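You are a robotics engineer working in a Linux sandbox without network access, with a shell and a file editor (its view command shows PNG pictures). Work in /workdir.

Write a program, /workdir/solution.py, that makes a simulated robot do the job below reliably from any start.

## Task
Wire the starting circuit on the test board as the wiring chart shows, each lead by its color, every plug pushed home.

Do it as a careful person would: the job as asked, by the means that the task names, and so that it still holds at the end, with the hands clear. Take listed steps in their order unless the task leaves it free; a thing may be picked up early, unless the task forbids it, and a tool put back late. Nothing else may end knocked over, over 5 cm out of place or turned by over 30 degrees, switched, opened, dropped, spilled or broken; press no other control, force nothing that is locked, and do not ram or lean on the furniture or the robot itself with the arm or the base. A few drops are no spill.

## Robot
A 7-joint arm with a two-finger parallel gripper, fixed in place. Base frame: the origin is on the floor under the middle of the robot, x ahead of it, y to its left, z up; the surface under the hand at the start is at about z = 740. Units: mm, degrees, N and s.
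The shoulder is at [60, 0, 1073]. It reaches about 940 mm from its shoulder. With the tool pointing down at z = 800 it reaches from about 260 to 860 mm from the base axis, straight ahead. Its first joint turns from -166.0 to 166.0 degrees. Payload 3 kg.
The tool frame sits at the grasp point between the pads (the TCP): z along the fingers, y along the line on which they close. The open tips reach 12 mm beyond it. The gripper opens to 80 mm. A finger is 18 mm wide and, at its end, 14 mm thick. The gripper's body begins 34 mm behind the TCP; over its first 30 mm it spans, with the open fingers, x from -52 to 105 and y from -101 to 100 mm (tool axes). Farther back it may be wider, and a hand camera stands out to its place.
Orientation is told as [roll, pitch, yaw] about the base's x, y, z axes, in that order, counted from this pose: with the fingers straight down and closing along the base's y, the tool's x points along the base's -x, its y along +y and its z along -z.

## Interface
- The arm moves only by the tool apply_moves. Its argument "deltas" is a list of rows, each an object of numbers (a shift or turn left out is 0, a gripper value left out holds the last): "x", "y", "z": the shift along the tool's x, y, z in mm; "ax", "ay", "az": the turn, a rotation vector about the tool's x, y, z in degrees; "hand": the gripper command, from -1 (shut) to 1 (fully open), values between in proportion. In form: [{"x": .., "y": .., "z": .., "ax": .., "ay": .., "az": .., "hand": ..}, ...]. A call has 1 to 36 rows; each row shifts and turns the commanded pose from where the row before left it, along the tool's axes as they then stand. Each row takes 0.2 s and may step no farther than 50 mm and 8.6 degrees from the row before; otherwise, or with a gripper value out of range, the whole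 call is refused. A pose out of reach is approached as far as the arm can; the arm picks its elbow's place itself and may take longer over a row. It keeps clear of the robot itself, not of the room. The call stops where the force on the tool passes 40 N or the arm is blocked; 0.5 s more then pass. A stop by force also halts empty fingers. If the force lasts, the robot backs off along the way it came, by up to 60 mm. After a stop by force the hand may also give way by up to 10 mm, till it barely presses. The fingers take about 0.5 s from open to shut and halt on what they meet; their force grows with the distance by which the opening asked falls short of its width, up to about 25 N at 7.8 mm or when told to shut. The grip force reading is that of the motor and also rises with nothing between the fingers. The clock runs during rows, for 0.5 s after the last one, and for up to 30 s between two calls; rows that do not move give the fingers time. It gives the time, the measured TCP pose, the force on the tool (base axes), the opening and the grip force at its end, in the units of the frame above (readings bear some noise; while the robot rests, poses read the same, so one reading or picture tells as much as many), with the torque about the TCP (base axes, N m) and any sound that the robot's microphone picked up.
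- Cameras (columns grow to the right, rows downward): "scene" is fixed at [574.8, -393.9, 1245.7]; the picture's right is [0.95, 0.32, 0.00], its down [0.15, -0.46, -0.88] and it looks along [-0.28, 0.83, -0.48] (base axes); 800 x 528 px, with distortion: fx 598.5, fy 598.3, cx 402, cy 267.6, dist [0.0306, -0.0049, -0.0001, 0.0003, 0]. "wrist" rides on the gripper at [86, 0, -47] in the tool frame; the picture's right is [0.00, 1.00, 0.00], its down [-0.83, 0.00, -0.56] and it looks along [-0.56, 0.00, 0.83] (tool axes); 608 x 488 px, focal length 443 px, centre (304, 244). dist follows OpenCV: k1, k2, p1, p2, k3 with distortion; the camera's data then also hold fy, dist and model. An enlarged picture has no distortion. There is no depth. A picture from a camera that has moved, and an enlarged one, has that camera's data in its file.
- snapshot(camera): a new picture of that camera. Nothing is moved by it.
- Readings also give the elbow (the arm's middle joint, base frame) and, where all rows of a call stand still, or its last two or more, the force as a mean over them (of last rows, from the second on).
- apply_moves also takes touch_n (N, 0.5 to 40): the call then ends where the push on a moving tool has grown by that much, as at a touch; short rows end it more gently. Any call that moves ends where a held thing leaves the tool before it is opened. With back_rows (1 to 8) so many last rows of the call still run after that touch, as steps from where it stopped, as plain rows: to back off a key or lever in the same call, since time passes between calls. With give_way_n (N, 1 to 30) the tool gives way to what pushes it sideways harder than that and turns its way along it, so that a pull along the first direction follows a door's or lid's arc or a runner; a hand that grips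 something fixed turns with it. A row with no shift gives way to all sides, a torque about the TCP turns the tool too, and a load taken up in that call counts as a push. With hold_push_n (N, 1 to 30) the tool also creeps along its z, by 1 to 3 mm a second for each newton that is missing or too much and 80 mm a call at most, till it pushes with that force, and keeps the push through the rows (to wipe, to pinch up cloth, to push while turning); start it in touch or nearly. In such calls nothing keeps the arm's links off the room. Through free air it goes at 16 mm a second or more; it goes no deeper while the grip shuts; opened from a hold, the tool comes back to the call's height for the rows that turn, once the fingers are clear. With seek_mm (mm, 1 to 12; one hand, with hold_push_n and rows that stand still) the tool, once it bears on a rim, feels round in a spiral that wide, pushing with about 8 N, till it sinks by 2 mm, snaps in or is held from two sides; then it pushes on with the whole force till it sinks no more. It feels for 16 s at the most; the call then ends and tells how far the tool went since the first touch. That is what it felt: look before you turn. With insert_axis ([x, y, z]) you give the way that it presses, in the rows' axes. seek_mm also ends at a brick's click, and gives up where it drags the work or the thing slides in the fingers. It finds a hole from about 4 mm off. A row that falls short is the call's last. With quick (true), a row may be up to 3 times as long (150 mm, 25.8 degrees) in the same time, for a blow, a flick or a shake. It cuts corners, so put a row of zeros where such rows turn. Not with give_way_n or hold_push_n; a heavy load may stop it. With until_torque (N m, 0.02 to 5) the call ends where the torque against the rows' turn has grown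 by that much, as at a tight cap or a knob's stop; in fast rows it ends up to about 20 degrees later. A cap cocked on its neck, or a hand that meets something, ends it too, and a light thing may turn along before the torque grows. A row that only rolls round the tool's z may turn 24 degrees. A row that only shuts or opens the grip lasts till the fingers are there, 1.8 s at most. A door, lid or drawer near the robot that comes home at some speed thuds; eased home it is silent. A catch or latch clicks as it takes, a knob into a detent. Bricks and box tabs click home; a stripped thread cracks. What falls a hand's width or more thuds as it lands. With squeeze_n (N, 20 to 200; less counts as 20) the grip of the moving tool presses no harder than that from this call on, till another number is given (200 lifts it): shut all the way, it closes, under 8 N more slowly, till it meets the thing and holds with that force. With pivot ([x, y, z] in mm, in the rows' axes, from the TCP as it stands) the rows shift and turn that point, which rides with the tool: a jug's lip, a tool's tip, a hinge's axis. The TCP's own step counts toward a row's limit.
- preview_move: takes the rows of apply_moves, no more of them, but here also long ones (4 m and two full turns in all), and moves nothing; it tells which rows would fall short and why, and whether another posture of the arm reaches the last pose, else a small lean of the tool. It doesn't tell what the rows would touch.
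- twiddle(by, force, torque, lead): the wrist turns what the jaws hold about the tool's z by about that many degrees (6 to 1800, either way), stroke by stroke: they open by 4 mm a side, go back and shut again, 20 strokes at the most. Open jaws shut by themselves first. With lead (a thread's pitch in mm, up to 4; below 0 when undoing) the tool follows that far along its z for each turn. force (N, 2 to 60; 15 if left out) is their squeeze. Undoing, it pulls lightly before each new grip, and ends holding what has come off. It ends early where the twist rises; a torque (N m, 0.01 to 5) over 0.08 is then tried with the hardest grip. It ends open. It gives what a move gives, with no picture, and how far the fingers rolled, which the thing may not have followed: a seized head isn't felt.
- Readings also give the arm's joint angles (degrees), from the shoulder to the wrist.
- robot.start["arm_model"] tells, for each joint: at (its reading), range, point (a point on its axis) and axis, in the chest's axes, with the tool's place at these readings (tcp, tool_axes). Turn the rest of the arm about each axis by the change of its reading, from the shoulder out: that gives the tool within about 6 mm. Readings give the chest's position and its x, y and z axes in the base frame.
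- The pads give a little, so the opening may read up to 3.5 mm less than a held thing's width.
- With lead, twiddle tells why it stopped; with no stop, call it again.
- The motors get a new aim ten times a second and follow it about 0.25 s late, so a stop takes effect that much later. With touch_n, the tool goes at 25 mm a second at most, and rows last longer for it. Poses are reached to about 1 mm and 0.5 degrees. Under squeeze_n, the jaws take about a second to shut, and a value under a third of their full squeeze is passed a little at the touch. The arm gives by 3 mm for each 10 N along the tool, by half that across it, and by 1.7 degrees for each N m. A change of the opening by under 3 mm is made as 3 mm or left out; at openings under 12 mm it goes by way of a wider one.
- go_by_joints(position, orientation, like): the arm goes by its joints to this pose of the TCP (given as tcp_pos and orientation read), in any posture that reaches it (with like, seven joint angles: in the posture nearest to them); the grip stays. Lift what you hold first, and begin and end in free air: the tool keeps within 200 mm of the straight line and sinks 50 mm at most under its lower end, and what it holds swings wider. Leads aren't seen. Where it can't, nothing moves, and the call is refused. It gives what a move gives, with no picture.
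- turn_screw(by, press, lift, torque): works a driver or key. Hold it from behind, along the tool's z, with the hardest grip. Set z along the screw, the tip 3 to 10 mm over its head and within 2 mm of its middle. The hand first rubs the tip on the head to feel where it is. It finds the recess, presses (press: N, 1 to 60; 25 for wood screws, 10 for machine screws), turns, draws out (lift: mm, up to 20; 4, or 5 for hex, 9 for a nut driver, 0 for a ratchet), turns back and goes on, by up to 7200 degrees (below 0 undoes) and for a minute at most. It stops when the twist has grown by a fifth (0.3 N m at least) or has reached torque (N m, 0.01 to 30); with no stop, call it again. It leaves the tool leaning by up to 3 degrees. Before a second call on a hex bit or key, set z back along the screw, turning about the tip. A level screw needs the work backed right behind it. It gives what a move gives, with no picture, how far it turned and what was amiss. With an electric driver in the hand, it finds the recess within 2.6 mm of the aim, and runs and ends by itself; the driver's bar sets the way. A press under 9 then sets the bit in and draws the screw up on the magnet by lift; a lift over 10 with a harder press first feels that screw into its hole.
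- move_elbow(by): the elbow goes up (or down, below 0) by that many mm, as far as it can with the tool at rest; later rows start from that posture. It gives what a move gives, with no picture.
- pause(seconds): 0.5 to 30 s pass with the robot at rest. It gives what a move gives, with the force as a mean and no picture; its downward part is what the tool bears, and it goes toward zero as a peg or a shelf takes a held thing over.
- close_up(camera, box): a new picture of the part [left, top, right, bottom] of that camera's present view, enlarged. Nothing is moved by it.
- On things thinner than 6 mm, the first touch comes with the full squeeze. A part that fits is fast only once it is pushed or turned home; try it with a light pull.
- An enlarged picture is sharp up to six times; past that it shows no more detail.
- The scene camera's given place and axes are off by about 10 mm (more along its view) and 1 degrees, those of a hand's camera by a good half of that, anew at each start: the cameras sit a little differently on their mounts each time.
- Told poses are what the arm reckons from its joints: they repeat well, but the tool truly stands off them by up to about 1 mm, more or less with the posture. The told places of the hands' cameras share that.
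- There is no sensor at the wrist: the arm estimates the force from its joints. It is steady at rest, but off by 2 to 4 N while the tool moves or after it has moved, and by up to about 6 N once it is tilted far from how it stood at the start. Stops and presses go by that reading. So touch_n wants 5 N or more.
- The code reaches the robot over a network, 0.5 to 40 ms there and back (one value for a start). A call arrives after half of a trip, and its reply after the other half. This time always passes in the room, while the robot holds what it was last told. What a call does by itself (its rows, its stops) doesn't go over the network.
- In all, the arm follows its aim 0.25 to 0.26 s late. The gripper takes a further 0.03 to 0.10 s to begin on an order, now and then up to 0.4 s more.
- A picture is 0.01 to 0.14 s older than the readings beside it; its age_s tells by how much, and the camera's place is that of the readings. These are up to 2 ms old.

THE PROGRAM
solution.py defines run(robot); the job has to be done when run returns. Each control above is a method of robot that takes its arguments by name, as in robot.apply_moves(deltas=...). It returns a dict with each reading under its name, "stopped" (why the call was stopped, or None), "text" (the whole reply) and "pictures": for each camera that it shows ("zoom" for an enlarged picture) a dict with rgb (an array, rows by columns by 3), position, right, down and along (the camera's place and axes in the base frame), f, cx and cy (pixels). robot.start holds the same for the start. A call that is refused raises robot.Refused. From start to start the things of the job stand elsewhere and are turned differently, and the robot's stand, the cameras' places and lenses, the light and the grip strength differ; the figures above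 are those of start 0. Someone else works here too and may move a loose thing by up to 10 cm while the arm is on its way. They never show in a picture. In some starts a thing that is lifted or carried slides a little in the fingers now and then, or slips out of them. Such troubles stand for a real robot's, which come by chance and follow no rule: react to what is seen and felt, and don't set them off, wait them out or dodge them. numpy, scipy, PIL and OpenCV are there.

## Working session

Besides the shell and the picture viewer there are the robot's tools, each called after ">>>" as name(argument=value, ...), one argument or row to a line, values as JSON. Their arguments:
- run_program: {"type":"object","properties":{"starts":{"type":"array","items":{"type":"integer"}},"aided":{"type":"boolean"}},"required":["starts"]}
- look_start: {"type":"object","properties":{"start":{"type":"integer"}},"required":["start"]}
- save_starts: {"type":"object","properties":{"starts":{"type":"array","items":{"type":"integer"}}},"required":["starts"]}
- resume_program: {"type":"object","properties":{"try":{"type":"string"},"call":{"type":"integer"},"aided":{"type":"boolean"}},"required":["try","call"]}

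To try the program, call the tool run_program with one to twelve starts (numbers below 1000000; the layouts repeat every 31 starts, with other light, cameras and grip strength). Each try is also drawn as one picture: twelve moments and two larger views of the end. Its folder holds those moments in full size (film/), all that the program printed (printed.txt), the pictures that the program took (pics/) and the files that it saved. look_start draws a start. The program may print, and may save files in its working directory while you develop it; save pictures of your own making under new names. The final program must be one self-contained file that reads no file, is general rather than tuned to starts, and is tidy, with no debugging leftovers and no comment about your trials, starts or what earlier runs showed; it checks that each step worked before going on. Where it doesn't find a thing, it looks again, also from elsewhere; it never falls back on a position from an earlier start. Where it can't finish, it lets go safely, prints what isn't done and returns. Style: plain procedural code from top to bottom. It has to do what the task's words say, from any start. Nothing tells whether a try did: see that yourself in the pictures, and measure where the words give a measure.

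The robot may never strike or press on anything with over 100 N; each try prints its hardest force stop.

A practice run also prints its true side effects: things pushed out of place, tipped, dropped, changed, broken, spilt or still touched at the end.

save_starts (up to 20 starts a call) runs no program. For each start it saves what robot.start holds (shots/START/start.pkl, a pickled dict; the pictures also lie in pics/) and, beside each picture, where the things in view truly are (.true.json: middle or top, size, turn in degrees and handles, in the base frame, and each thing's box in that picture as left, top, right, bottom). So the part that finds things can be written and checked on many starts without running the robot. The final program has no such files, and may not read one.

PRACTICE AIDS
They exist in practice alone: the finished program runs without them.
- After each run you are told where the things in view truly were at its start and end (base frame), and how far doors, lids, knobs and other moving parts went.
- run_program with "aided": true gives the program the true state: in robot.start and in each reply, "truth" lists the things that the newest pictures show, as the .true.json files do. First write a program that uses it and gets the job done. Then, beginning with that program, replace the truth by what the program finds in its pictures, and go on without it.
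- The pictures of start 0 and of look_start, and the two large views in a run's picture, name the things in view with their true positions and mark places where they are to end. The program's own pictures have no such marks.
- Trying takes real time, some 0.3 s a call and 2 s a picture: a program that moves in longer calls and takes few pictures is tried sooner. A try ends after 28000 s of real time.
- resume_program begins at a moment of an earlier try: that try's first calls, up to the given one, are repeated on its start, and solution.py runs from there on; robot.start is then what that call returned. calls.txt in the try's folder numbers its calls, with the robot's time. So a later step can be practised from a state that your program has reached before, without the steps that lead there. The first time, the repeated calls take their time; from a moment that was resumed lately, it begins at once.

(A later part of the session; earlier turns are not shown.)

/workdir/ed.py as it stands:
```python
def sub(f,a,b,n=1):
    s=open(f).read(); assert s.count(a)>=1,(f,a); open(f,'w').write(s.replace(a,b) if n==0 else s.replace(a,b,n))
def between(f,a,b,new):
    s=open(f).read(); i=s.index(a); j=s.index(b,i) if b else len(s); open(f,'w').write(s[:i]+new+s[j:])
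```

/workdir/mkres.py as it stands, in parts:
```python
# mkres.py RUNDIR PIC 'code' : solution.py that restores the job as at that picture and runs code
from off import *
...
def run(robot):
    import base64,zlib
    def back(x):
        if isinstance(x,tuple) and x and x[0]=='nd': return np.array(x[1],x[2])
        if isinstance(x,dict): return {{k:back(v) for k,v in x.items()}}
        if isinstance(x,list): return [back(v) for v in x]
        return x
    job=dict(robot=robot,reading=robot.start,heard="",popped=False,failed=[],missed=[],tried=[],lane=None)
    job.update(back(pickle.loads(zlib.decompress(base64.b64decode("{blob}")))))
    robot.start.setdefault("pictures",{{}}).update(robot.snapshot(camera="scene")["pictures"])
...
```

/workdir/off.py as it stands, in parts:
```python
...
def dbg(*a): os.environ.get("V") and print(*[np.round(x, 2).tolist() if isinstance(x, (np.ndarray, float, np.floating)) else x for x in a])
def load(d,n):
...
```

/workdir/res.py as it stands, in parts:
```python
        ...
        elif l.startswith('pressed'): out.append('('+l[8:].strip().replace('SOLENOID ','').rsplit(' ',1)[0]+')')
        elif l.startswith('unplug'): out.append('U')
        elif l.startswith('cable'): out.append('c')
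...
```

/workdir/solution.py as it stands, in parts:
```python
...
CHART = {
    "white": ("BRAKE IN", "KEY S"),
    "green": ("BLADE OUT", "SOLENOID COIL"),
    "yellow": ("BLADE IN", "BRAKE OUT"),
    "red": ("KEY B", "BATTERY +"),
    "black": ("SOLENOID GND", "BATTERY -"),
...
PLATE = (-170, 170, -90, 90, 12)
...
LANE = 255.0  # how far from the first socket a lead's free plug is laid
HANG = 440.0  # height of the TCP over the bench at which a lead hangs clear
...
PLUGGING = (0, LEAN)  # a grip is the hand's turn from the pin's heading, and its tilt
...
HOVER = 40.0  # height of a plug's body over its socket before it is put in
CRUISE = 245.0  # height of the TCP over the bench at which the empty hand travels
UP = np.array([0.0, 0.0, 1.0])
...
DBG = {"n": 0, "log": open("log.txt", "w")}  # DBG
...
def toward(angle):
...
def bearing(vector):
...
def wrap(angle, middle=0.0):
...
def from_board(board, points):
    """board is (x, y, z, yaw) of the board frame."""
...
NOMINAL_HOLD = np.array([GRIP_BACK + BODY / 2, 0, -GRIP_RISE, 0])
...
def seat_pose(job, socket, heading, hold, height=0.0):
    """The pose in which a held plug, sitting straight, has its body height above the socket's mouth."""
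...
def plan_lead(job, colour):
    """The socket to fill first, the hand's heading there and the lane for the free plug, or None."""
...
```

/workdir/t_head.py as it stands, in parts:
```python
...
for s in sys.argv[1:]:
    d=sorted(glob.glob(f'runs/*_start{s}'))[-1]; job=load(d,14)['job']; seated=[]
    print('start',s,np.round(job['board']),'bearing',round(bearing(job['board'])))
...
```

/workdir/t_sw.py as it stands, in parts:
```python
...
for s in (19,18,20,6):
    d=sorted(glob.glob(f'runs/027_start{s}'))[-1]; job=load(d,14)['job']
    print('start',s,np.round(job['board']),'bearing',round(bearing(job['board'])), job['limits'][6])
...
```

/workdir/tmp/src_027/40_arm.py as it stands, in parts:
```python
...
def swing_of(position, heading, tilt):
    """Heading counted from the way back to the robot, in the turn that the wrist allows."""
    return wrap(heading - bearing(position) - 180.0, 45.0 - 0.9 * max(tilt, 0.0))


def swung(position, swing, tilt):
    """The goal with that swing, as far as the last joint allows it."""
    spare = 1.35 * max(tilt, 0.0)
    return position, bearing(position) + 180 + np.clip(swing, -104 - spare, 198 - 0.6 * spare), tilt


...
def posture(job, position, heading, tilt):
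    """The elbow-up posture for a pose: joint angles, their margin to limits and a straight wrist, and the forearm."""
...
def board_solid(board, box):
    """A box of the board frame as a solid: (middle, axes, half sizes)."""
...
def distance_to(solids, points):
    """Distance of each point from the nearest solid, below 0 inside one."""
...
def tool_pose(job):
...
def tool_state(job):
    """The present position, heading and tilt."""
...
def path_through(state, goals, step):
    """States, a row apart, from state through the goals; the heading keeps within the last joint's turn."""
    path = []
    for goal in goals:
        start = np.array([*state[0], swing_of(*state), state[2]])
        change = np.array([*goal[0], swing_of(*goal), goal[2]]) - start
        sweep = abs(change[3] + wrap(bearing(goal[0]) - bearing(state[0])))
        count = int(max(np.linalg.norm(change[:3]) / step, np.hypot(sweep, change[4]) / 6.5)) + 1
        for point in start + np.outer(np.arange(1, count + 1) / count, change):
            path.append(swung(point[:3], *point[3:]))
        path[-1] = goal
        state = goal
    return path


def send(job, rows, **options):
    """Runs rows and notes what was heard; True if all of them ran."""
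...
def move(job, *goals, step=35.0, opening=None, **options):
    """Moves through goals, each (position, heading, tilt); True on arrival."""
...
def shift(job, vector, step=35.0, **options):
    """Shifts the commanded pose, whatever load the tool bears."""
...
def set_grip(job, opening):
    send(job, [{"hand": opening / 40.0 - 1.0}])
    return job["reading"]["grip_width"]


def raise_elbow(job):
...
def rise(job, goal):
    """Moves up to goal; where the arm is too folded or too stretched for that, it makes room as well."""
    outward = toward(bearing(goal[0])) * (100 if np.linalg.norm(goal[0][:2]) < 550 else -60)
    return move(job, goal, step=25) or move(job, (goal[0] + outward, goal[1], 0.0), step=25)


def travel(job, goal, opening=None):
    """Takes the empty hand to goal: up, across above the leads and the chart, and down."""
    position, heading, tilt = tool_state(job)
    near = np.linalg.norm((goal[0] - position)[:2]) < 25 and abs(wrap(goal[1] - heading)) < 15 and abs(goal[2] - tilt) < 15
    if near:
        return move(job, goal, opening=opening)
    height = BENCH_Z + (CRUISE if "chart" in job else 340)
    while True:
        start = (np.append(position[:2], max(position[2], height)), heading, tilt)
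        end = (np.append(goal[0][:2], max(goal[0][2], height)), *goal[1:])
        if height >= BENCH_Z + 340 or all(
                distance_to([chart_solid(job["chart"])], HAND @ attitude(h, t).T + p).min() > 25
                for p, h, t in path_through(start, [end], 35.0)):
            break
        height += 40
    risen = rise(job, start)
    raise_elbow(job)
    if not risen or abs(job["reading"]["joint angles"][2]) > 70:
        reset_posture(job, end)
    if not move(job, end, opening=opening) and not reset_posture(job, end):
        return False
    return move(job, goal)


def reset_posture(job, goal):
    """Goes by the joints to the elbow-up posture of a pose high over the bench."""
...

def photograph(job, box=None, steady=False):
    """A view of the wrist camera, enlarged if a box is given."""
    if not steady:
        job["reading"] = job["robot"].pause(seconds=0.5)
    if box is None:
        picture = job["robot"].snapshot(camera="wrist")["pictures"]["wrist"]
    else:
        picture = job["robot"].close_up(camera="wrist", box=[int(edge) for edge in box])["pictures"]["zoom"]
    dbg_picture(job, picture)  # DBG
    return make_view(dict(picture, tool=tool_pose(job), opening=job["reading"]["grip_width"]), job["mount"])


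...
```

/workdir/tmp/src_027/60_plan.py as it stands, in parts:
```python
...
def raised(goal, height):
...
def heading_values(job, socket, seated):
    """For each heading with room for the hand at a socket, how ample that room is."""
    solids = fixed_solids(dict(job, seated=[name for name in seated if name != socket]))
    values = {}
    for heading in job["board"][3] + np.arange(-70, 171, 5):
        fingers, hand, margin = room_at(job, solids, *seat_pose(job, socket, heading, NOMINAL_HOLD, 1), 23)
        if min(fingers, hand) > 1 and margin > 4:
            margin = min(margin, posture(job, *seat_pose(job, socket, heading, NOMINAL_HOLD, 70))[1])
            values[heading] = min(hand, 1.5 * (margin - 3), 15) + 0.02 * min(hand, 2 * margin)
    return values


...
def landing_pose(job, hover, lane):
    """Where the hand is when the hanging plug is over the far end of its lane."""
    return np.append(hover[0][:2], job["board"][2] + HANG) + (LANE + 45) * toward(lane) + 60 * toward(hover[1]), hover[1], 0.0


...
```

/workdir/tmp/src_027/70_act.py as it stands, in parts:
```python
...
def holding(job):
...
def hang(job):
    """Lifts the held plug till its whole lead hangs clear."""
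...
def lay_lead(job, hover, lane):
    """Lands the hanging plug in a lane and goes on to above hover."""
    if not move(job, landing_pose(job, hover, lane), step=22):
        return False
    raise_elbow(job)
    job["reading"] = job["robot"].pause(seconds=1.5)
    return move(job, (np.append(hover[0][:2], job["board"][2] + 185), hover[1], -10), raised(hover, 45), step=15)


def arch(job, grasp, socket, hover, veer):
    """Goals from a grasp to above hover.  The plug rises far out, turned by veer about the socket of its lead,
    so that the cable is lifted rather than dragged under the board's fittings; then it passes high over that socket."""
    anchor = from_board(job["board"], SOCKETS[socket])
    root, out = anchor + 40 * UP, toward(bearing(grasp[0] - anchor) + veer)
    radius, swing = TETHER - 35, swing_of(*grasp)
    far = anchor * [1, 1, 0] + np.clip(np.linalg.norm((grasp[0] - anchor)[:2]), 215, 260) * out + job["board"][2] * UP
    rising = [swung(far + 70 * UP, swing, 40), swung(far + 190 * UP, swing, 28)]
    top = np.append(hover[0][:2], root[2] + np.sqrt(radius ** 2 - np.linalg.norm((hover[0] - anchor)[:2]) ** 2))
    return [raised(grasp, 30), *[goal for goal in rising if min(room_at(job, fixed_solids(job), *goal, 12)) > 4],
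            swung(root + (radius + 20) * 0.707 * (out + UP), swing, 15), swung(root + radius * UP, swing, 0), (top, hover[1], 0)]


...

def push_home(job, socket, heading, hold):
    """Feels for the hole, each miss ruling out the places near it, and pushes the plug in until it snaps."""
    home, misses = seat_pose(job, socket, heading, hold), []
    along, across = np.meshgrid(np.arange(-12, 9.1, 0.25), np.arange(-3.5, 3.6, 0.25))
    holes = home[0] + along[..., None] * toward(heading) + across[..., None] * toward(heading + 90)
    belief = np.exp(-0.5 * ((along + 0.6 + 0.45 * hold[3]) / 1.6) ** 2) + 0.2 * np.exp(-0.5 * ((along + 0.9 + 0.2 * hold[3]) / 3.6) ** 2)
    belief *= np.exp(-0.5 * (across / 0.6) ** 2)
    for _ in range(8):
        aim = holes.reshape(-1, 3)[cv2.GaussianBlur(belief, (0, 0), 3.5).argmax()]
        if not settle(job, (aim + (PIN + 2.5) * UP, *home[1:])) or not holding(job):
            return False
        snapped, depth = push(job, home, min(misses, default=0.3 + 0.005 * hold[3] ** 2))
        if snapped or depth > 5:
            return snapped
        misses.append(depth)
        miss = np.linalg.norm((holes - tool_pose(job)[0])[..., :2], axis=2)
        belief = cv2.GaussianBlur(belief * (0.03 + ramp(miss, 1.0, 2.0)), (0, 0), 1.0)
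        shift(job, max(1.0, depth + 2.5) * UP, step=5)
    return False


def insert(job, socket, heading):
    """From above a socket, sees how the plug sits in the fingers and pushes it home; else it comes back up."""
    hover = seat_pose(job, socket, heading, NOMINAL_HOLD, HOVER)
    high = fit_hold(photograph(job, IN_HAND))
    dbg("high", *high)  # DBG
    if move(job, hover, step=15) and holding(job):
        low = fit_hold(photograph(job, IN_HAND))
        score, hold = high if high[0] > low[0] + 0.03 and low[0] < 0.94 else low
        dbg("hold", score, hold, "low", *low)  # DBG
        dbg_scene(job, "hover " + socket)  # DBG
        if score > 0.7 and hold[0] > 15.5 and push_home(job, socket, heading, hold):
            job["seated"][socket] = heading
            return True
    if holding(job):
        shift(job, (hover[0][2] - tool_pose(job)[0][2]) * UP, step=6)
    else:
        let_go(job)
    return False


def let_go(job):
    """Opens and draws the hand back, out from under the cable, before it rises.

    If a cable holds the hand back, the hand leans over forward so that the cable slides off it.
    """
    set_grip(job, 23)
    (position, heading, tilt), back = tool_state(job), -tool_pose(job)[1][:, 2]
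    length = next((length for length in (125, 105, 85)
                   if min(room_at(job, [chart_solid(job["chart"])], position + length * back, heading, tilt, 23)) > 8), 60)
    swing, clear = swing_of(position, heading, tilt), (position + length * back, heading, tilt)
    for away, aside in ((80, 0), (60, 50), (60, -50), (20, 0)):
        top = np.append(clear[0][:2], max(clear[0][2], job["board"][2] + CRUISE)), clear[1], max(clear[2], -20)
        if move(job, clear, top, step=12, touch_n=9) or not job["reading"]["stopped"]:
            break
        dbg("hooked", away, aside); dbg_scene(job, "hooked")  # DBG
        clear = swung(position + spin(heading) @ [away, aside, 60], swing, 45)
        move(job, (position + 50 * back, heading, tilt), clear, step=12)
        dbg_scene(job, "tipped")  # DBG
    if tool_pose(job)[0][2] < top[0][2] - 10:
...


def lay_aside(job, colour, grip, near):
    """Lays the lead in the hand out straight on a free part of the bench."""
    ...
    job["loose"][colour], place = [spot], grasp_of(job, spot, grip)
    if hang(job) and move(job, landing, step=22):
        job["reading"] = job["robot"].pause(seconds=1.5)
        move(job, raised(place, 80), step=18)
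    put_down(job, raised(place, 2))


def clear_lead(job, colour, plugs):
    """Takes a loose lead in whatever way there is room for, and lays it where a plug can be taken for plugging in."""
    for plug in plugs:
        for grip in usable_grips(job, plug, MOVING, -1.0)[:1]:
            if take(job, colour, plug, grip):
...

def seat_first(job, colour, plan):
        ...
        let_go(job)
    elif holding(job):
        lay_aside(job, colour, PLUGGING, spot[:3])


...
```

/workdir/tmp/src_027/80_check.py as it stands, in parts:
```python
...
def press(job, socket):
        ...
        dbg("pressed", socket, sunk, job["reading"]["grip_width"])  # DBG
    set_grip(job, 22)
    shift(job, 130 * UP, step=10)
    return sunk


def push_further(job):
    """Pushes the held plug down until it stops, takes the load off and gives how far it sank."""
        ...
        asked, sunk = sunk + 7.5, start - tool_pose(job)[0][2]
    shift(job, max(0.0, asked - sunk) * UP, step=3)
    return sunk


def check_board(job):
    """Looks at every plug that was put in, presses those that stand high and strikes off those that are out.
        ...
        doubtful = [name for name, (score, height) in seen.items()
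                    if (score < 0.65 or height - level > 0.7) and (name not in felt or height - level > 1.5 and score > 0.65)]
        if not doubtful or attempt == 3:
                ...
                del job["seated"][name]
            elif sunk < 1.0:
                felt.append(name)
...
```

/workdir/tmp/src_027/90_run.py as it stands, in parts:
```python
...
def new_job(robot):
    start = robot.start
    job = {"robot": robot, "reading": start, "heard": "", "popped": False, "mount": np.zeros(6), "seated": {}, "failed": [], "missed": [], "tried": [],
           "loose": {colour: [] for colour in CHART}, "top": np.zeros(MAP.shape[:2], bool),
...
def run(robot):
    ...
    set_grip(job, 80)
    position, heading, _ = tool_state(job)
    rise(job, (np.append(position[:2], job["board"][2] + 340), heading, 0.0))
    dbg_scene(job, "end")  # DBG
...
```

>>> resume_program(
  try="027_start21",
  call=562,
  aided=true,
)

```text
start 21: the program ran to its end; ended at 902 s after 21 calls; force stops 0; side effects: sc black lead is still touched; picture: runs/030_start21/film.png
truly, at the start (base frame, mm): red jumper lead middle [241.0, 600.0, 743.0]; red bullet plug middle [125.0, 546.0, 746.0], turned -55.0 degrees; red bullet plug middle [150.0, 510.0, 746.0], turned -55.0 degrees; white jumper lead middle [725.0, 107.0, 743.0]; white bullet plug middle [603.0, 68.0, 746.0], turned -62.0 degrees; white bullet plug middle [624.0, 29.0, 746.0], turned -62.0 degrees; yellow jumper lead middle [207.0, 449.0, 743.0]; yellow bullet plug middle [152.0, 334.0, 746.0], turned -16.0 degrees; yellow bullet plug middle [194.0, 322.0, 746.0], turned -16.0 degrees; green jumper lead middle [59.0, 590.0, 743.0]; green bullet plug middle [-7.0, 480.0, 746.0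], turned -21.0 degrees; green bullet plug middle [35.0, 465.0, 746.0], turned -21.0 degrees; black jumper lead middle [488.0, 143.0, 743.0]; black bullet plug middle [386.0, 66.0, 746.0], turned -15.0 degrees; black bullet plug middle [429.0, 55.0, 746.0], turned -15.0 degrees
truly, at the end (base frame, mm): red jumper lead middle [321.0, 337.0, 879.0]; red bullet plug middle [354.0, 433.0, 813.0], turned -55.0 degrees; red bullet plug middle [278.0, 381.0, 791.0], turned 155.0 degrees; white jumper lead middle [336.0, 261.0, 797.0]; white bullet plug middle [436.0, 223.0, 791.0], turned -24.0 degrees; white bullet plug middle [308.0, 351.0, 792.0], turned -166.0 degrees; yellow jumper lead middle [410.0, 248.0, 908.0]; yellow bullet plug middle [357.0, 302.0, 791.0], turned -50.0 degrees; yellow bullet plug middle [466.0, 193.0, 791.0], turned -110.0 degrees; green jumper lead middle [367.0, 292.0, 805.0]; green bullet plug middle [387.0, 272.0, 791.0], turned 54.0 degrees; green bullet plug middle [474.0, 313.0, 798.0], turned 119.0 degrees; black jumper lead middle [505.0, 215.0, 787.0]; black bullet plug middle [644.0, 93.0, 749.0], turned 145.0 degrees; black bullet plug middle [504.0, 283.0, 797.0], turned 121.0 degrees; wiring chart middle [594.0, 545.0, 873.0], turned -36.0 degrees
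start [ 0.4  0.3 -8.1] h -0.0 t -41.1 [-2.6  0.  15.6] [0.22 0.39 0.28] 11.2 None None
[{'name': 'black bullet plug', 'centre': [644.0, 93.0, 749.0], 'size': [12.0, 12.0, 41.0], 'yaw': 145.0, 'tilt': 97, 'foot_top_z': [740.0, 757.0]}, {'name': 'black bullet plug', 'centre': [504.0, 283.0, 802.0], 'size': [12.0, 12.0, 41.0], 'yaw': 120.0, 'tilt': 3, 'foot_top_z': [782.0, 823.0]}]
[502.67477197 283.1325133  789.21928285]
roll 3 [ 0.4 -1.3 -8.6] h 0.1 t -41.1 [-2.8  0.9 15.4] [0.02 0.47 0.37] 11.2 None None
roll -3 [ 0.5  0.1 -8.8] h -0.0 t -41.2 [-1.9 -1.7 16.2] [0.26 0.43 0.1 ] 11.2 None None
roll -3 [ 0.5  1.5 -8.5] h -0.0 t -41.1 [-2.9 -2.2 16.2] [ 0.41  0.18 -0.07] 11.2 None None
roll 3 [ 0.5 -0.  -8.8] h -0.1 t -41.1 [-4.  -2.5 16.5] [ 0.35  0.25 -0.03] 11.2 None None
pitch 4 [ 1.9  0.1 -9.4] h -0.2 t -44.4 [-5.3 -0.2 16. ] [0.12 0.   0.05] 11.2 None None
pitch -4 [ 0.2  0.2 -8.7] h -0.0 t -41.0 [-5.  -1.  13.1] [ 0.41  0.45 -0.05] 11.2 None None
pitch -4 [-1.6  0.2 -9.3] h -0.2 t -37.2 [-0.4 -1.4 12.4] [ 0.62  0.39 -0.13] 11.2 None None
pitch 4 [  0.5   0.2 -10. ] h -0.2 t -41.1 [-4.9 -1.1 12.5] [0.11 0.26 0.07] 11.2 None None
twist 8 [  0.1   1.4 -10. ] h 7.8 t -41.0 [-2.  -4.3 11.2] [0.11 0.51 0.01] 11.2 None None
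twist -8 [  0.3   0.1 -10.2] h 0.0 t -40.9 [-2.2 -1.8 10.6] [0.29 0.49 0.06] 11.2 None None
twist -8 [ 0.4 -1.1 -9.8] h -7.8 t -41.0 [-3.1 -3.4 12.6] [0.21 0.38 0.06] 11.2 None None
twist 8 [  0.1   0.1 -10.1] h 0.0 t -41.1 [-2.2 -1.  11.3] [0.45 0.4  0.07] 11.2 None None
open [ -0.    0.1 -10. ] h -0.0 t -40.9 [ 2.6 -1.3  0.3] [0.44 0.24 0.06] 20.2 None None
[{'name': 'black bullet plug', 'centre': [644.0, 93.0, 749.0], 'size': [12.0, 12.0, 41.0], 'yaw': 145.0, 'tilt': 97, 'foot_top_z': [740.0, 757.0]}, {'name': 'black bullet plug', 'centre': [504.0, 283.0, 801.0], 'size': [12.0, 12.0, 41.0], 'yaw': 121.0, 'tilt': 0, 'foot_top_z': [780.0, 821.0]}]
shut [ 0.2  0.1 -8.6] h 0.1 t -40.9 [ 2.  -1.7  0.5] [ 0.41  0.12 -0.05] 11.2 None None
harder [ 0.3  0.1 -8.6] h 0.0 t -41.2 [-0.7 -1.9  8.5] [ 0.2   0.3  -0.04] 11.2 None None
harder [  0.2   0.1 -10.3] h 0.1 t -41.0 [-1.6 -1.   9.6] [0.24 0.32 0.16] 11.2 None None
harder [  0.4   0.2 -13. ] h 0.1 t -41.1 [-6.3 -2.3 15. ] [0.31 0.35 0.06] 11.2 snap None
```

```bash
cd /workdir && cat src/*.py > solution.py; for r in 021 022 023 024 025 026 027; do ls -d runs/${r}_start* >/dev/null 2>&1 && grep -H -E 'thud|stopped' runs/${r}_start*/log.txt | grep -v 'force on the tool' | sed 's/runs.//; s/.log.txt//' | sed -E 's/F \[[^]]*\]//; s/\[[-0-9, ]*\] +/ /' | cut -c1-210; done | head -50
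```

```text
021_start5:   mv t=311.4 n=36 [181.6, 13.6, 274.4] sw 112 tilt 12  w 0.0  thud stopped in row 16: the held thing left the tool; the commanded pose is now the measured on
024_start6:   mv t=317.0 n=32 [31.6, -4.4, 319.1] sw 164 tilt 0  w 0.0  stopped in row 28: the held thing left the tool; the commanded pose is now the measured on
024_start6:   mv t=399.7 n=17 [77.7, 79.2, 441.1] sw 147 tilt -0  w 11.3  thud 
024_start6:   mv t=835.5 n=22 [-330.8, -40.0, 367.2] sw -41 tilt 30  w 79.9  thud 
024_start8:   mv t=1004.5 n=22 [331.0, -41.5, 365.2] sw 33 tilt 30  w 80.0  thud 
024_start8:   mv t=1137.8 n=3 [-67.7, 49.7, 81.6] sw 124 tilt -41  w 0.0  stopped in row 3: the held thing left the tool; the commanded pose is now the measured one
027_start19:   mv t=281.5 n=4 [315.8, 41.9, 37.7] sw 151 tilt 49  w 11.4  stopped in row 3: the arm was blocked (forearm on something outside); the commanded pose i
027_start19:   mv t=1615.8 n=1 [-261.7, -2.6, 382.7] sw -104 tilt 8  w 23.8  thud 
027_start6:   mv t=761.4 n=19 [136.8, -134.5, 439.5] sw -5 tilt 0  w 11.8  thud grep: runs/022_start*/log.txt: No such file or directory
grep: runs/023_start*/log.txt: No such file or directory
```

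```bash
cd /workdir && cat > tmp/e1.py <<'E'
from ed import *
A,P,C,K,R='src/40_arm.py','src/60_plan.py','src/70_act.py','src/80_check.py','src/90_run.py'
sub(A,"45.0 - 0.9 * max(tilt, 0.0))","45.0 - 0.9 * tilt)")
sub(A,'''    spare = 1.35 * max(tilt, 0.0)
    return position, bearing(position) + 180 + np.clip(swing, -104 - spare, 198 - 0.6 * spare), tilt
''','''    return position, bearing(position) + 180 + np.clip(swing, -104 - 1.35 * tilt, 198 - 0.8 * tilt), tilt


def headed_like(goal, position, tilt):
    """The goal at position with the heading of another, as far as the last joint allows it."""
    return swung(position, swing_of(*goal) + wrap(bearing(goal[0]) - bearing(position)), tilt)
''')
sub(A,'''    send(job, [{"hand": opening / 40.0 - 1.0}])
    return''','''    """Sets the opening, again if a stop by force has halted the fingers."""
    for _ in range(2):
        if send(job, [{"hand": opening / 40.0 - 1.0}]):
            break
    return''')
sub(A,"move(job, (goal[0] + outward, goal[1], 0.0), step=25)","move(job, headed_like(goal, goal[0] + outward, 0.0), step=25)")
sub(A,'''    if not risen or abs(job["reading"]["joint angles"][2]) > 70:''','''    if not risen or abs(job["reading"]["joint angles"][2]) > 35:''')
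sub(A,'''def photograph(''','''def carry(job, goal):
    """Takes a hanging lead to goal in stages, with the elbow kept up."""
    for stage in path_through(tool_state(job), [goal], 22)[13:-5:14] + [goal]:
        if not move(job, stage, step=22):
            return False
        raise_elbow(job)
    if abs(job["reading"]["joint angles"][2]) > 70 and not reset_posture(job, goal):
        return False
    job["reading"] = job["robot"].pause(seconds=1.5)
    return True


def photograph(''')
sub(P,'''    return np.append(hover[0][:2], job["board"][2] + HANG) + (LANE + 45) * toward(lane) + 60 * toward(hover[1]), hover[1], 0.0''',
'''    return headed_like(hover, np.append(hover[0][:2], job["board"][2] + HANG) + (LANE + 45) * toward(lane) + 60 * toward(hover[1]), 0.0)''')
sub(P,'''            values[heading] = min(hand, 1.5 * (margin - 3), 15) + 0.02 * min(hand, 2 * margin)''',
'''            balked = sum(name == socket and abs(heading - old) < 12 for name, old in job["balked"])
            values[heading] = min(hand, 1.5 * (margin - 3), 15) + 0.02 * min(hand, 2 * margin) - 2 * balked''')
between(C,"    if not move(job, landing_pose(job, hover, lane), step=22):","def arch(",'''    low = headed_like(hover, np.append(hover[0][:2], job["board"][2] + 185), -10)
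    return carry(job, landing_pose(job, hover, lane)) and move(job, low, raised(hover, 45), step=15)


''')
sub(C,"(top, hover[1], 0)]","headed_like(hover, top, 0)]")
sub(C,'''    if hang(job) and move(job, landing, step=22):
        job["reading"] = job["robot"].pause(seconds=1.5)
        move''','''    if hang(job) and carry(job, landing):
        move''')
sub(C,'''    elif holding(job):
        lay_aside(job, colour, PLUGGING, spot[:3])''','''    elif holding(job):
        job["balked"].append((socket, heading))
        lay_aside(job, colour, PLUGGING, spot[:3])''')
sub(C,'''        elif holding(job):
            move(job, raised(hover, 45), *way[::-1], step=22)''','''        elif holding(job):
            job["balked"].append((socket, heading))
            move(job, raised(hover, 45), *way[::-1], step=22)''')
sub(C,'''        top = np.append(clear[0][:2], max(clear[0][2], job["board"][2] + CRUISE)), clear[1], max(clear[2], -20)''',
'''        top = headed_like(clear, np.append(clear[0][:2], max(clear[0][2], job["board"][2] + CRUISE + 30)), max(clear[2], -20))''')
sub(C,'''        if snapped or depth > 5:
            return snapped
''','''        if not snapped and depth > 7:
            regrip(job, home)
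        if holding(job) and (snapped or depth > 7):
            push_further(job)
        if snapped or depth > 5:
            return "snap" in job["heard"]
''')
s=open(K).read(); i=s.index("def push_further"); j=s.index("def check_board"); pf=s[i:j]; open(K,'w').write(s[:i]+s[j:])
sub(C,"def push_home(",pf+'''def regrip(job, home):
    """Lets a plug that has wedged in its hole stand up straight, and grips it again."""
    set_grip(job, job["reading"]["grip_width"] + 6)
    move(job, (np.append(home[0][:2], tool_pose(job)[0][2]), *home[1:]))
    set_grip(job, 0)
    dbg("regrip", job["reading"]["grip_width"])  # DBG


def push_home(''')
sub(C,'''    shift(job, max(0.0, asked - sunk) * UP, step=3)
    return sunk''','''    shift(job, max(0.0, asked - sunk) * UP, step=3)
    dbg("further", sunk, job["heard"])  # DBG
    return sunk''')
sub(K,'''    set_grip(job, 22)
    shift(job, 130 * UP, step=10)
''','''    let_go(job)
''')
sub(K,"height - level > 0.7)","height - level > 1.0)")
sub(K,"elif sunk < 1.0:","elif sunk < 1.5:")
sub(R,'"failed": [], ','"failed": [], "balked": [], ')
sub(R,'''    position, heading, _ = tool_state(job)
    rise(job, (np.append(position[:2], job["board"][2] + 340), heading, 0.0))''','''    state = tool_state(job)
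    rise(job, headed_like(state, np.append(state[0][:2], job["board"][2] + 340), 0.0))''')
sub(C,'''    for plug in plugs:
        for grip in usable_grips''','''    plate = [board_solid(job["board"], PLATE)]
    for plug in sorted(plugs, key=lambda plug: -distance_to(plate, plug[None, :3])[0]):
        for grip in usable_grips''')
sub('mkres.py','failed=[],','failed=[],balked=[],')
sub('res.py',"        elif l.startswith('unplug')","        elif l.startswith('regrip'): out.append('r')\n        elif l.startswith('further') and 'from above' not in seen: out.append('+%.0f'%float(l.split()[1]) if 'snap' in l else '+no')\n        elif l.startswith('unplug')")
sub('t_head.py',"seated=[]","seated=[]; job['balked']=[]")
E
python3 tmp/e1.py 2>&1 || PYTHONPATH=. python3 tmp/e1.py; cat src/*.py > solution.py; python3 -c "import solution" ; rm -f log.txt; python3 - <<'E'
from off import *
d='runs/027_start19'; job=load(d,14)['job']
p=from_board(job['board'],[0,0,100])
for tilt in (-20,-15,-10,0):
    print(tilt,[(sw,int(posture(job,p,bearing(p)+180+sw,tilt)[0][6]),int(posture(job,p,bearing(p)+180+sw,tilt)[1])) for sw in (-110,-100,-90,-80,-70,200,210,220)])
E
```

```text
-20 [(-110, 120, -1), (-100, 111, 7), (-90, 102, 16), (-80, 93, 25), (-70, 83, 28), (200, -193, 15), (210, -203, 5), (220, -212, -3)]
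-15 [(-110, 119, 0), (-100, 110, 8), (-90, 100, 18), (-80, 91, 27), (-70, 81, 28), (200, -194, 14), (210, -203, 5), (220, -212, -3)]
-10 [(-110, 118, 0), (-100, 108, 10), (-90, 98, 20), (-80, 88, 30), (-70, 79, 28), (200, -194, 14), (210, -203, 5), (220, -213, -4)]
0 [(-110, 114, 4), (-100, 104, 14), (-90, 94, 24), (-80, 84, 30), (-70, 74, 30), (200, -195, 13), (210, -205, 3), (220, -215, -6)]
```

```bash
cd /workdir && python3 - <<'E'
from ed import *
A='src/40_arm.py'
sub(A,"            path.append(swung(point[:3], *point[3:]))\n        path[-1] = goal\n","            path.append((point[:3], bearing(point) + 180 + point[3], point[4]))\n")
E
cat src/*.py > solution.py; python3 - <<'E'
from off import *
for s in (18,19,6):
    d=f'runs/027_start{s}'; D=load(d,14); job=D['job']; job.update(balked=[],failed=[],missed=[],tried=[])
    for colour in ('white','red','black'):
        job['seated']={} if colour=='white' else {n:0 for c in list(CHART)[:list(CHART).index(colour)] for n in CHART[c]}
        t=time.time(); p=plan_lead(job,colour); print(s,colour,p and (p[0],round(p[1]-job['board'][3]),round(p[2]-job['board'][3])),round(time.time()-t,1))
        h=seat_pose(job,p[0],p[1],NOMINAL_HOLD,HOVER); print('   ',round(swing_of(*h)),round(swing_of(*landing_pose(job,h,p[2]))))
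E
```

```text
18 white ('BRAKE IN', -70, 20) 0.9
    44 65
18 red ('KEY B', 115, -155) 1.3
    202 166
18 black ('BATTERY -', 40, -155) 1.4
    134 109
19 white ('BRAKE IN', -70, 20) 0.9
    39 62
19 red ('KEY B', 110, -160) 1.3
    191 158
19 black ('SOLENOID GND', 60, -30) 1.6
    166 194
6 white ('BRAKE IN', -35, 30) 0.8
    63 90
6 red ('KEY B', 110, -160) 1.4
    177 148
6 black ('SOLENOID GND', 115, 15) 1.5
    211 198
```

>>> run_program(
  starts=[22,23,26,27,28,29,30,50],
)

```text
start 22: the program ran to its end; ended at 980 s after 681 calls; force stops 0; side effects: none; picture: runs/031_start22/film.png
truly, at the start (base frame, mm): red jumper lead middle [113.0, 519.0, 743.0]; red bullet plug middle [27.0, 425.0, 746.0], turned -32.0 degrees; red bullet plug middle [64.0, 401.0, 746.0], turned -32.0 degrees; white jumper lead middle [766.0, 116.0, 743.0]; white bullet plug middle [638.0, 112.0, 746.0], turned -78.0 degrees; white bullet plug middle [647.0, 69.0, 746.0], turned -78.0 degrees; yellow jumper lead middle [264.0, 597.0, 743.0]; yellow bullet plug middle [170.0, 511.0, 746.0], turned -38.0 degrees; yellow bullet plug middle [205.0, 484.0, 746.0], turned -38.0 degrees; green jumper lead middle [85.0, 647.0, 743.0]; green bullet plug middle [-8.0, 559.0, 746.0], turned -37.0 degrees; green bullet plug middle [28.0, 533.0, 746.0], turned -37.0 degrees; black jumper lead middle [546.0, 196.0, 743.0]; black bullet plug middle [460.0, 102.0, 746.0], turned -33.0 degrees; black bullet plug middle [497.0, 79.0, 746.0], turned -33.0 degrees; wiring chart middle [628.0, 543.0, 873.0], turned -36.0 degrees
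truly, at the end (base frame, mm): red jumper lead middle [287.0, 371.0, 875.0]; red bullet plug middle [318.0, 468.0, 813.0], turned -54.0 degrees; red bullet plug middle [243.0, 417.0, 791.0], turned 155.0 degrees; white jumper lead middle [305.0, 293.0, 802.0]; white bullet plug middle [272.0, 387.0, 790.0], turned 90.0 degrees; white bullet plug middle [401.0, 258.0, 791.0], turned -25.0 degrees; yellow jumper lead middle [338.0, 282.0, 811.0]; yellow bullet plug middle [431.0, 228.0, 791.0], turned 77.0 degrees; yellow bullet plug middle [322.0, 337.0, 791.0], turned -50.0 degrees; green jumper lead middle [372.0, 272.0, 808.0]; green bullet plug middle [351.0, 308.0, 791.0], turned 55.0 degrees; green bullet plug middle [438.0, 348.0, 797.0], turned 160.0 degrees; black jumper lead middle [368.0, 337.0, 854.0]; black bullet plug middle [348.0, 438.0, 812.0], turned 60.0 degrees; black bullet plug middle [468.0, 318.0, 797.0], turned 124.0 degrees; wiring chart middle [628.0, 543.0, 873.0], turned -36.0 degrees
All five leads are wired and every plug is home.

start 23: the program ran to its end; ended at 1194 s after 833 calls; force stops 0; side effects: none; picture: runs/031_start23/film.png
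truly, at the start (base frame, mm): red jumper lead middle [251.0, 503.0, 743.0]; red bullet plug middle [142.0, 466.0, 746.0], turned -81.0 degrees; red bullet plug middle [149.0, 423.0, 746.0], turned -81.0 degrees; white jumper lead middle [818.0, 154.0, 743.0]; white bullet plug middle [728.0, 64.0, 746.0], turned -35.0 degrees; white bullet plug middle [764.0, 39.0, 746.0], turned -35.0 degrees; yellow jumper lead middle [339.0, 518.0, 743.0]; yellow bullet plug middle [245.0, 431.0, 746.0], turned -38.0 degrees; yellow bullet plug middle [280.0, 404.0, 746.0], turned -38.0 degrees; green jumper lead middle [143.0, 606.0, 743.0]; green bullet plug middle [54.0, 514.0, 746.0], turned -34.0 degrees; green bullet plug middle [90.0, 490.0, 746.0], turned -34.0 degrees; black jumper lead middle [597.0, 136.0, 743.0]; black bullet plug middle [471.0, 126.0, 746.0], turned -59.0 degrees; black bullet plug middle [494.0, 88.0, 746.0], turned -59.0 degrees; wiring chart middle [676.0, 456.0, 873.0], turned -47.0 degrees
truly, at the end (base frame, mm): red jumper lead middle [351.0, 454.0, 877.0]; red bullet plug middle [425.0, 433.0, 813.0], turned -90.0 degrees; red bullet plug middle [349.0, 381.0, 791.0], turned 155.0 degrees; white jumper lead middle [479.0, 327.0, 809.0]; white bullet plug middle [378.0, 351.0, 791.0], turned -83.0 degrees; white bullet plug middle [507.0, 223.0, 791.0], turned -24.0 degrees; yellow jumper lead middle [453.0, 214.0, 807.0]; yellow bullet plug middle [537.0, 193.0, 791.0], turned 65.0 degrees; yellow bullet plug middle [428.0, 302.0, 791.0], turned -50.0 degrees; green jumper lead middle [492.0, 226.0, 816.0]; green bullet plug middle [544.0, 312.0, 797.0], turned -9.0 degrees; green bullet plug middle [457.0, 272.0, 791.0], turned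 145.0 degrees; black jumper lead middle [523.0, 319.0, 831.0]; black bullet plug middle [454.0, 403.0, 813.0], turned -90.0 degrees; black bullet plug middle [574.0, 283.0, 797.0], turned -10.0 degrees; wiring chart middle [676.0, 456.0, 873.0], turned -47.0 degrees
All five leads are wired and every plug is home.

start 26: the program ran to its end; ended at 1350 s after 1039 calls; force stops 2, the hardest at 44 N; side effects: none; picture: runs/031_start26/film.png
truly, at the start (base frame, mm): red jumper lead middle [166.0, 466.0, 743.0]; red bullet plug middle [70.0, 382.0, 746.0], turned -39.0 degrees; red bullet plug middle [105.0, 355.0, 746.0], turned -39.0 degrees; white jumper lead middle [563.0, 84.0, 743.0]; white bullet plug middle [475.0, -9.0, 746.0], turned -33.0 degrees; white bullet plug middle [512.0, -33.0, 746.0], turned -34.0 degrees; yellow jumper lead middle [227.0, 419.0, 748.0]; yellow bullet plug middle [156.0, 314.0, 746.0], turned -21.0 degrees; yellow bullet plug middle [197.0, 299.0, 746.0], turned -21.0 degrees; green jumper lead middle [26.0, 654.0, 743.0]; green bullet plug middle [-12.0, 532.0, 746.0], turned -7.0 degrees; green bullet plug middle [32.0, 527.0, 746.0], turned -7.0 degrees; black jumper lead middle [578.0, 149.0, 744.0]; black bullet plug middle [459.0, 102.0, 746.0], turned -59.0 degrees; black bullet plug middle [482.0, 65.0, 746.0], turned -59.0 degrees; wiring chart middle [625.0, 432.0, 873.0], turned -52.0 degrees
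truly, at the end (base frame, mm): red jumper lead middle [336.0, 333.0, 846.0]; red bullet plug middle [354.0, 433.0, 813.0], turned -20.0 degrees; red bullet plug middle [278.0, 381.0, 791.0], turned 155.0 degrees; white jumper lead middle [431.0, 338.0, 808.0]; white bullet plug middle [308.0, 352.0, 791.0], turned 6.0 degrees; white bullet plug middle [436.0, 223.0, 791.0], turned -25.0 degrees; yellow jumper lead middle [365.0, 220.0, 794.0]; yellow bullet plug middle [466.0, 194.0, 792.0], turned 16.0 degrees; yellow bullet plug middle [357.0, 302.0, 791.0], turned -140.0 degrees; green jumper lead middle [451.0, 237.0, 818.0]; green bullet plug middle [387.0, 272.0, 791.0], turned 147.0 degrees; green bullet plug middle [474.0, 313.0, 797.0], turned 74.0 degrees; black jumper lead middle [442.0, 391.0, 867.0]; black bullet plug middle [503.0, 283.0, 797.0], turned -26.0 degrees; black bullet plug middle [383.0, 403.0, 813.0], turned 80.0 degrees; wiring chart middle [625.0, 432.0, 873.0], turned -52.0 degrees
All five leads are wired and every plug is home.

start 27: the program ran to its end; ended at 1031 s after 729 calls; force stops 0; side effects: none; picture: runs/031_start27/film.png
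truly, at the start (base frame, mm): red jumper lead middle [185.0, 621.0, 743.0]; red bullet plug middle [74.0, 558.0, 746.0], turned -51.0 degrees; red bullet plug middle [100.0, 525.0, 746.0], turned -50.0 degrees; white jumper lead middle [556.0, 190.0, 743.0]; white bullet plug middle [509.0, 71.0, 746.0], turned -11.0 degrees; white bullet plug middle [552.0, 62.0, 746.0], turned -11.0 degrees; yellow jumper lead middle [220.0, 568.0, 744.0]; yellow bullet plug middle [130.0, 479.0, 746.0], turned -36.0 degrees; yellow bullet plug middle [159.0, 456.0, 746.0], turned -37.0 degrees; green jumper lead middle [150.0, 658.0, 744.0]; green bullet plug middle [21.0, 653.0, 746.0], turned -79.0 degrees; green bullet plug middle [33.0, 612.0, 746.0], turned -75.0 degrees; black jumper lead middle [521.0, 199.0, 745.0]; black bullet plug middle [393.0, 184.0, 746.0], turned -70.0 degrees; black bullet plug middle [408.0, 142.0, 746.0], turned -70.0 degrees; wiring chart middle [508.0, 618.0, 873.0], turned -50.0 degrees
truly, at the end (base frame, mm): red jumper lead middle [265.0, 518.0, 855.0]; red bullet plug middle [278.0, 452.0, 791.0], turned -25.0 degrees; red bullet plug middle [354.0, 504.0, 813.0], turned 170.0 degrees; white jumper lead middle [335.0, 322.0, 799.0]; white bullet plug middle [436.0, 293.0, 791.0], turned -25.0 degrees; white bullet plug middle [308.0, 422.0, 791.0], turned 180.0 degrees; yellow jumper lead middle [363.0, 289.0, 815.0]; yellow bullet plug middle [466.0, 264.0, 791.0], turned -14.0 degrees; yellow bullet plug middle [357.0, 373.0, 791.0], turned -140.0 degrees; green jumper lead middle [421.0, 300.0, 817.0]; green bullet plug middle [474.0, 383.0, 797.0], turned -32.0 degrees; green bullet plug middle [387.0, 343.0, 791.0], turned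 145.0 degrees; black jumper lead middle [396.0, 391.0, 853.0]; black bullet plug middle [503.0, 354.0, 797.0], turned -5.0 degrees; black bullet plug middle [383.0, 474.0, 812.0], turned 169.0 degrees; wiring chart middle [508.0, 618.0, 873.0], turned -50.0 degrees
All five leads are wired and every plug is home.

start 28: the program ran to its end; ended at 2000 s after 1335 calls; force stops 2, the hardest at 42 N; side effects: none; picture: runs/031_start28/film.png
truly, at the start (base frame, mm): red jumper lead middle [197.0, 497.0, 743.0]; red bullet plug middle [125.0, 395.0, 746.0], turned -31.0 degrees; red bullet plug middle [163.0, 373.0, 746.0], turned -31.0 degrees; white jumper lead middle [762.0, 227.0, 743.0]; white bullet plug middle [665.0, 145.0, 746.0], turned -40.0 degrees; white bullet plug middle [699.0, 117.0, 746.0], turned -40.0 degrees; yellow jumper lead middle [335.0, 564.0, 743.0]; yellow bullet plug middle [230.0, 492.0, 746.0], turned -45.0 degrees; yellow bullet plug middle [261.0, 460.0, 746.0], turned -45.0 degrees; green jumper lead middle [122.0, 707.0, 743.0]; green bullet plug middle [83.0, 585.0, 746.0], turned -8.0 degrees; green bullet plug middle [127.0, 579.0, 746.0], turned -8.0 degrees; black jumper lead middle [550.0, 159.0, 743.0]; black bullet plug middle [422.0, 172.0, 746.0], turned -73.0 degrees; black bullet plug middle [435.0, 130.0, 746.0], turned -73.0 degrees
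truly, at the end (base frame, mm): red jumper lead middle [289.0, 469.0, 870.0]; red bullet plug middle [313.0, 416.0, 791.0], turned -170.0 degrees; red bullet plug middle [389.0, 468.0, 813.0], turned 104.0 degrees; white jumper lead middle [469.0, 367.0, 819.0]; white bullet plug middle [343.0, 387.0, 791.0], turned 20.0 degrees; white bullet plug middle [472.0, 258.0, 791.0], turned -24.0 degrees; yellow jumper lead middle [414.0, 262.0, 787.0]; yellow bullet plug middle [393.0, 337.0, 791.0], turned 41.0 degrees; yellow bullet plug middle [501.0, 228.0, 791.0], turned -24.0 degrees; green jumper lead middle [456.0, 323.0, 822.0]; green bullet plug middle [422.0, 308.0, 791.0], turned -34.0 degrees; green bullet plug middle [509.0, 348.0, 797.0], turned -35.0 degrees; black jumper lead middle [501.0, 400.0, 847.0]; black bullet plug middle [539.0, 318.0, 797.0], turned -55.0 degrees; black bullet plug middle [419.0, 439.0, 813.0], turned -121.0 degrees; wiring chart middle [570.0, 627.0, 873.0], turned -35.0 degrees
All five leads are wired and every plug is home.

start 29: the program ran to its end; ended at 1246 s after 851 calls; force stops 0; side effects: none; picture: runs/031_start29/film.png
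truly, at the start (base frame, mm): red jumper lead middle [668.0, 305.0, 743.0]; red bullet plug middle [544.0, 276.0, 746.0], turned -67.0 degrees; red bullet plug middle [561.0, 235.0, 746.0], turned -67.0 degrees; white jumper lead middle [652.0, -409.0, 743.0]; white bullet plug middle [528.0, -382.0, 746.0], turned -92.0 degrees; white bullet plug middle [526.0, -426.0, 746.0], turned -92.0 degrees; yellow jumper lead middle [584.0, 132.0, 743.0]; yellow bullet plug middle [482.0, 147.0, 746.0], turned -120.0 degrees; yellow bullet plug middle [460.0, 109.0, 746.0], turned -120.0 degrees; green jumper lead middle [571.0, 270.0, 747.0]; green bullet plug middle [445.0, 276.0, 746.0], turned -83.0 degrees; green bullet plug middle [451.0, 232.0, 746.0], turned -83.0 degrees; black jumper lead middle [718.0, -338.0, 743.0]; black bullet plug middle [606.0, -277.0, 746.0], turned -108.0 degrees; black bullet plug middle [592.0, -319.0, 746.0], turned -108.0 degrees
truly, at the end (base frame, mm): red jumper lead middle [566.0, 9.0, 874.0]; red bullet plug middle [656.0, 56.0, 813.0], turned -99.0 degrees; red bullet plug middle [566.0, 73.0, 791.0], turned 109.0 degrees; white jumper lead middle [516.0, -55.0, 819.0]; white bullet plug middle [566.0, -151.0, 791.0], turned -145.0 degrees; white bullet plug middle [566.0, 31.0, 791.0], turned 141.0 degrees; yellow jumper lead middle [521.0, -128.0, 855.0]; yellow bullet plug middle [566.0, -193.0, 791.0], turned 50.0 degrees; yellow bullet plug middle [566.0, -39.0, 791.0], turned 175.0 degrees; green jumper lead middle [584.0, -39.0, 806.0]; green bullet plug middle [566.0, -81.0, 791.0], turned 10.0 degrees; green bullet plug middle [656.0, -114.0, 797.0], turned 66.0 degrees; black jumper lead middle [603.0, -74.0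, 856.0]; black bullet plug middle [656.0, 14.0, 813.0], turned 90.0 degrees; black bullet plug middle [656.0, -156.0, 797.0], turned 69.0 degrees; wiring chart middle [918.0, -40.0, 873.0], turned -83.0 degrees
All five leads are wired and every plug is home.

start 30: the program ran to its end; ended at 897 s after 620 calls; force stops 0; side effects: none; picture: runs/031_start30/film.png
truly, at the start (base frame, mm): red jumper lead middle [577.0, -217.0, 743.0]; red bullet plug middle [555.0, -94.0, 746.0], turned -164.0 degrees; red bullet plug middle [513.0, -106.0, 746.0], turned -164.0 degrees; white jumper lead middle [125.0, -621.0, 743.0]; white bullet plug middle [54.0, -515.0, 746.0], turned -137.0 degrees; white bullet plug middle [22.0, -545.0, 746.0], turned -137.0 degrees; yellow jumper lead middle [497.0, -160.0, 743.0]; yellow bullet plug middle [414.0, -63.0, 746.0], turned -130.0 degrees; yellow bullet plug middle [386.0, -96.0, 746.0], turned -130.0 degrees; green jumper lead middle [606.0, -6.0, 743.0]; green bullet plug middle [536.0, 100.0, 746.0], turned -137.0 degrees; green bullet plug middle [504.0, 70.0, 746.0], turned -137.0 degrees; black jumper lead middle [160.0, -473.0, 743.0]; black bullet plug middle [68.0, -382.0, 746.0], turned -121.0 degrees; black bullet plug middle [46.0, -420.0, 746.0], turned -121.0 degrees; wiring chart middle [534.0, -523.0, 873.0], turned -128.0 degrees
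truly, at the end (base frame, mm): red jumper lead middle [343.0, -249.0, 891.0]; red bullet plug middle [433.0, -283.0, 813.0], turned -145.0 degrees; red bullet plug middle [381.0, -207.0, 791.0], turned 65.0 degrees; white jumper lead middle [253.0, -276.0, 798.0]; white bullet plug middle [223.0, -366.0, 791.0], turned -114.0 degrees; white bullet plug middle [351.0, -237.0, 791.0], turned 179.0 degrees; yellow jumper lead middle [243.0, -298.0, 805.0]; yellow bullet plug middle [193.0, -395.0, 791.0], turned -109.0 degrees; yellow bullet plug middle [302.0, -287.0, 791.0], turned 130.0 degrees; green jumper lead middle [239.0, -334.0, 804.0]; green bullet plug middle [272.0, -316.0, 791.0], turned -35.0 degrees; green bullet plug middle [312.0, -403.0, 797.0], turned 60.0 degrees; black jumper lead middle [302.0, -334.0, 846.0]; black bullet plug middle [403.0, -313.0, 813.0], turned -30.0 degrees; black bullet plug middle [283.0, -433.0, 797.0], turned 35.0 degrees; wiring chart middle [534.0, -523.0, 873.0], turned -128.0 degrees
All five leads are wired and every plug is home.

start 50: the program ran to its end; ended at 1120 s after 779 calls; force stops 0; side effects: none; picture: runs/031_start50/film.png
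truly, at the start (base frame, mm): red jumper lead middle [220.0, 648.0, 743.0]; red bullet plug middle [144.0, 545.0, 746.0], turned -26.0 degrees; red bullet plug middle [184.0, 525.0, 746.0], turned -26.0 degrees; white jumper lead middle [759.0, 99.0, 743.0]; white bullet plug middle [643.0, 45.0, 746.0], turned -55.0 degrees; white bullet plug middle [668.0, 9.0, 746.0], turned -55.0 degrees; yellow jumper lead middle [321.0, 559.0, 743.0]; yellow bullet plug middle [227.0, 512.0, 746.0], turned -60.0 degrees; yellow bullet plug middle [249.0, 474.0, 746.0], turned -60.0 degrees; green jumper lead middle [125.0, 741.0, 743.0]; green bullet plug middle [71.0, 625.0, 746.0], turned -15.0 degrees; green bullet plug middle [113.0, 614.0, 746.0], turned -15.0 degrees; black jumper lead middle [543.0, 145.0, 743.0]; black bullet plug middle [433.0, 81.0, 746.0], turned -50.0 degrees; black bullet plug middle [462.0, 47.0, 746.0], turned -50.0 degrees
truly, at the end (base frame, mm): red jumper lead middle [313.0, 338.0, 881.0]; red bullet plug middle [353.0, 433.0, 813.0], turned -76.0 degrees; red bullet plug middle [278.0, 381.0, 791.0], turned 154.0 degrees; white jumper lead middle [350.0, 272.0, 802.0]; white bullet plug middle [436.0, 223.0, 791.0], turned -25.0 degrees; white bullet plug middle [308.0, 351.0, 791.0], turned -91.0 degrees; yellow jumper lead middle [362.0, 254.0, 826.0]; yellow bullet plug middle [466.0, 193.0, 791.0], turned -14.0 degrees; yellow bullet plug middle [357.0, 302.0, 791.0], turned -140.0 degrees; green jumper lead middle [413.0, 243.0, 808.0]; green bullet plug middle [387.0, 272.0, 791.0], turned -35.0 degrees; green bullet plug middle [474.0, 313.0, 797.0], turned -106.0 degrees; black jumper lead middle [412.0, 308.0, 849.0];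 black bullet plug middle [383.0, 403.0, 812.0], turned 160.0 degrees; black bullet plug middle [503.0, 283.0, 797.0], turned 110.0 degrees; wiring chart middle [525.0, 577.0, 873.0], turned -42.0 degrees
All five leads are wired and every plug is home.
```

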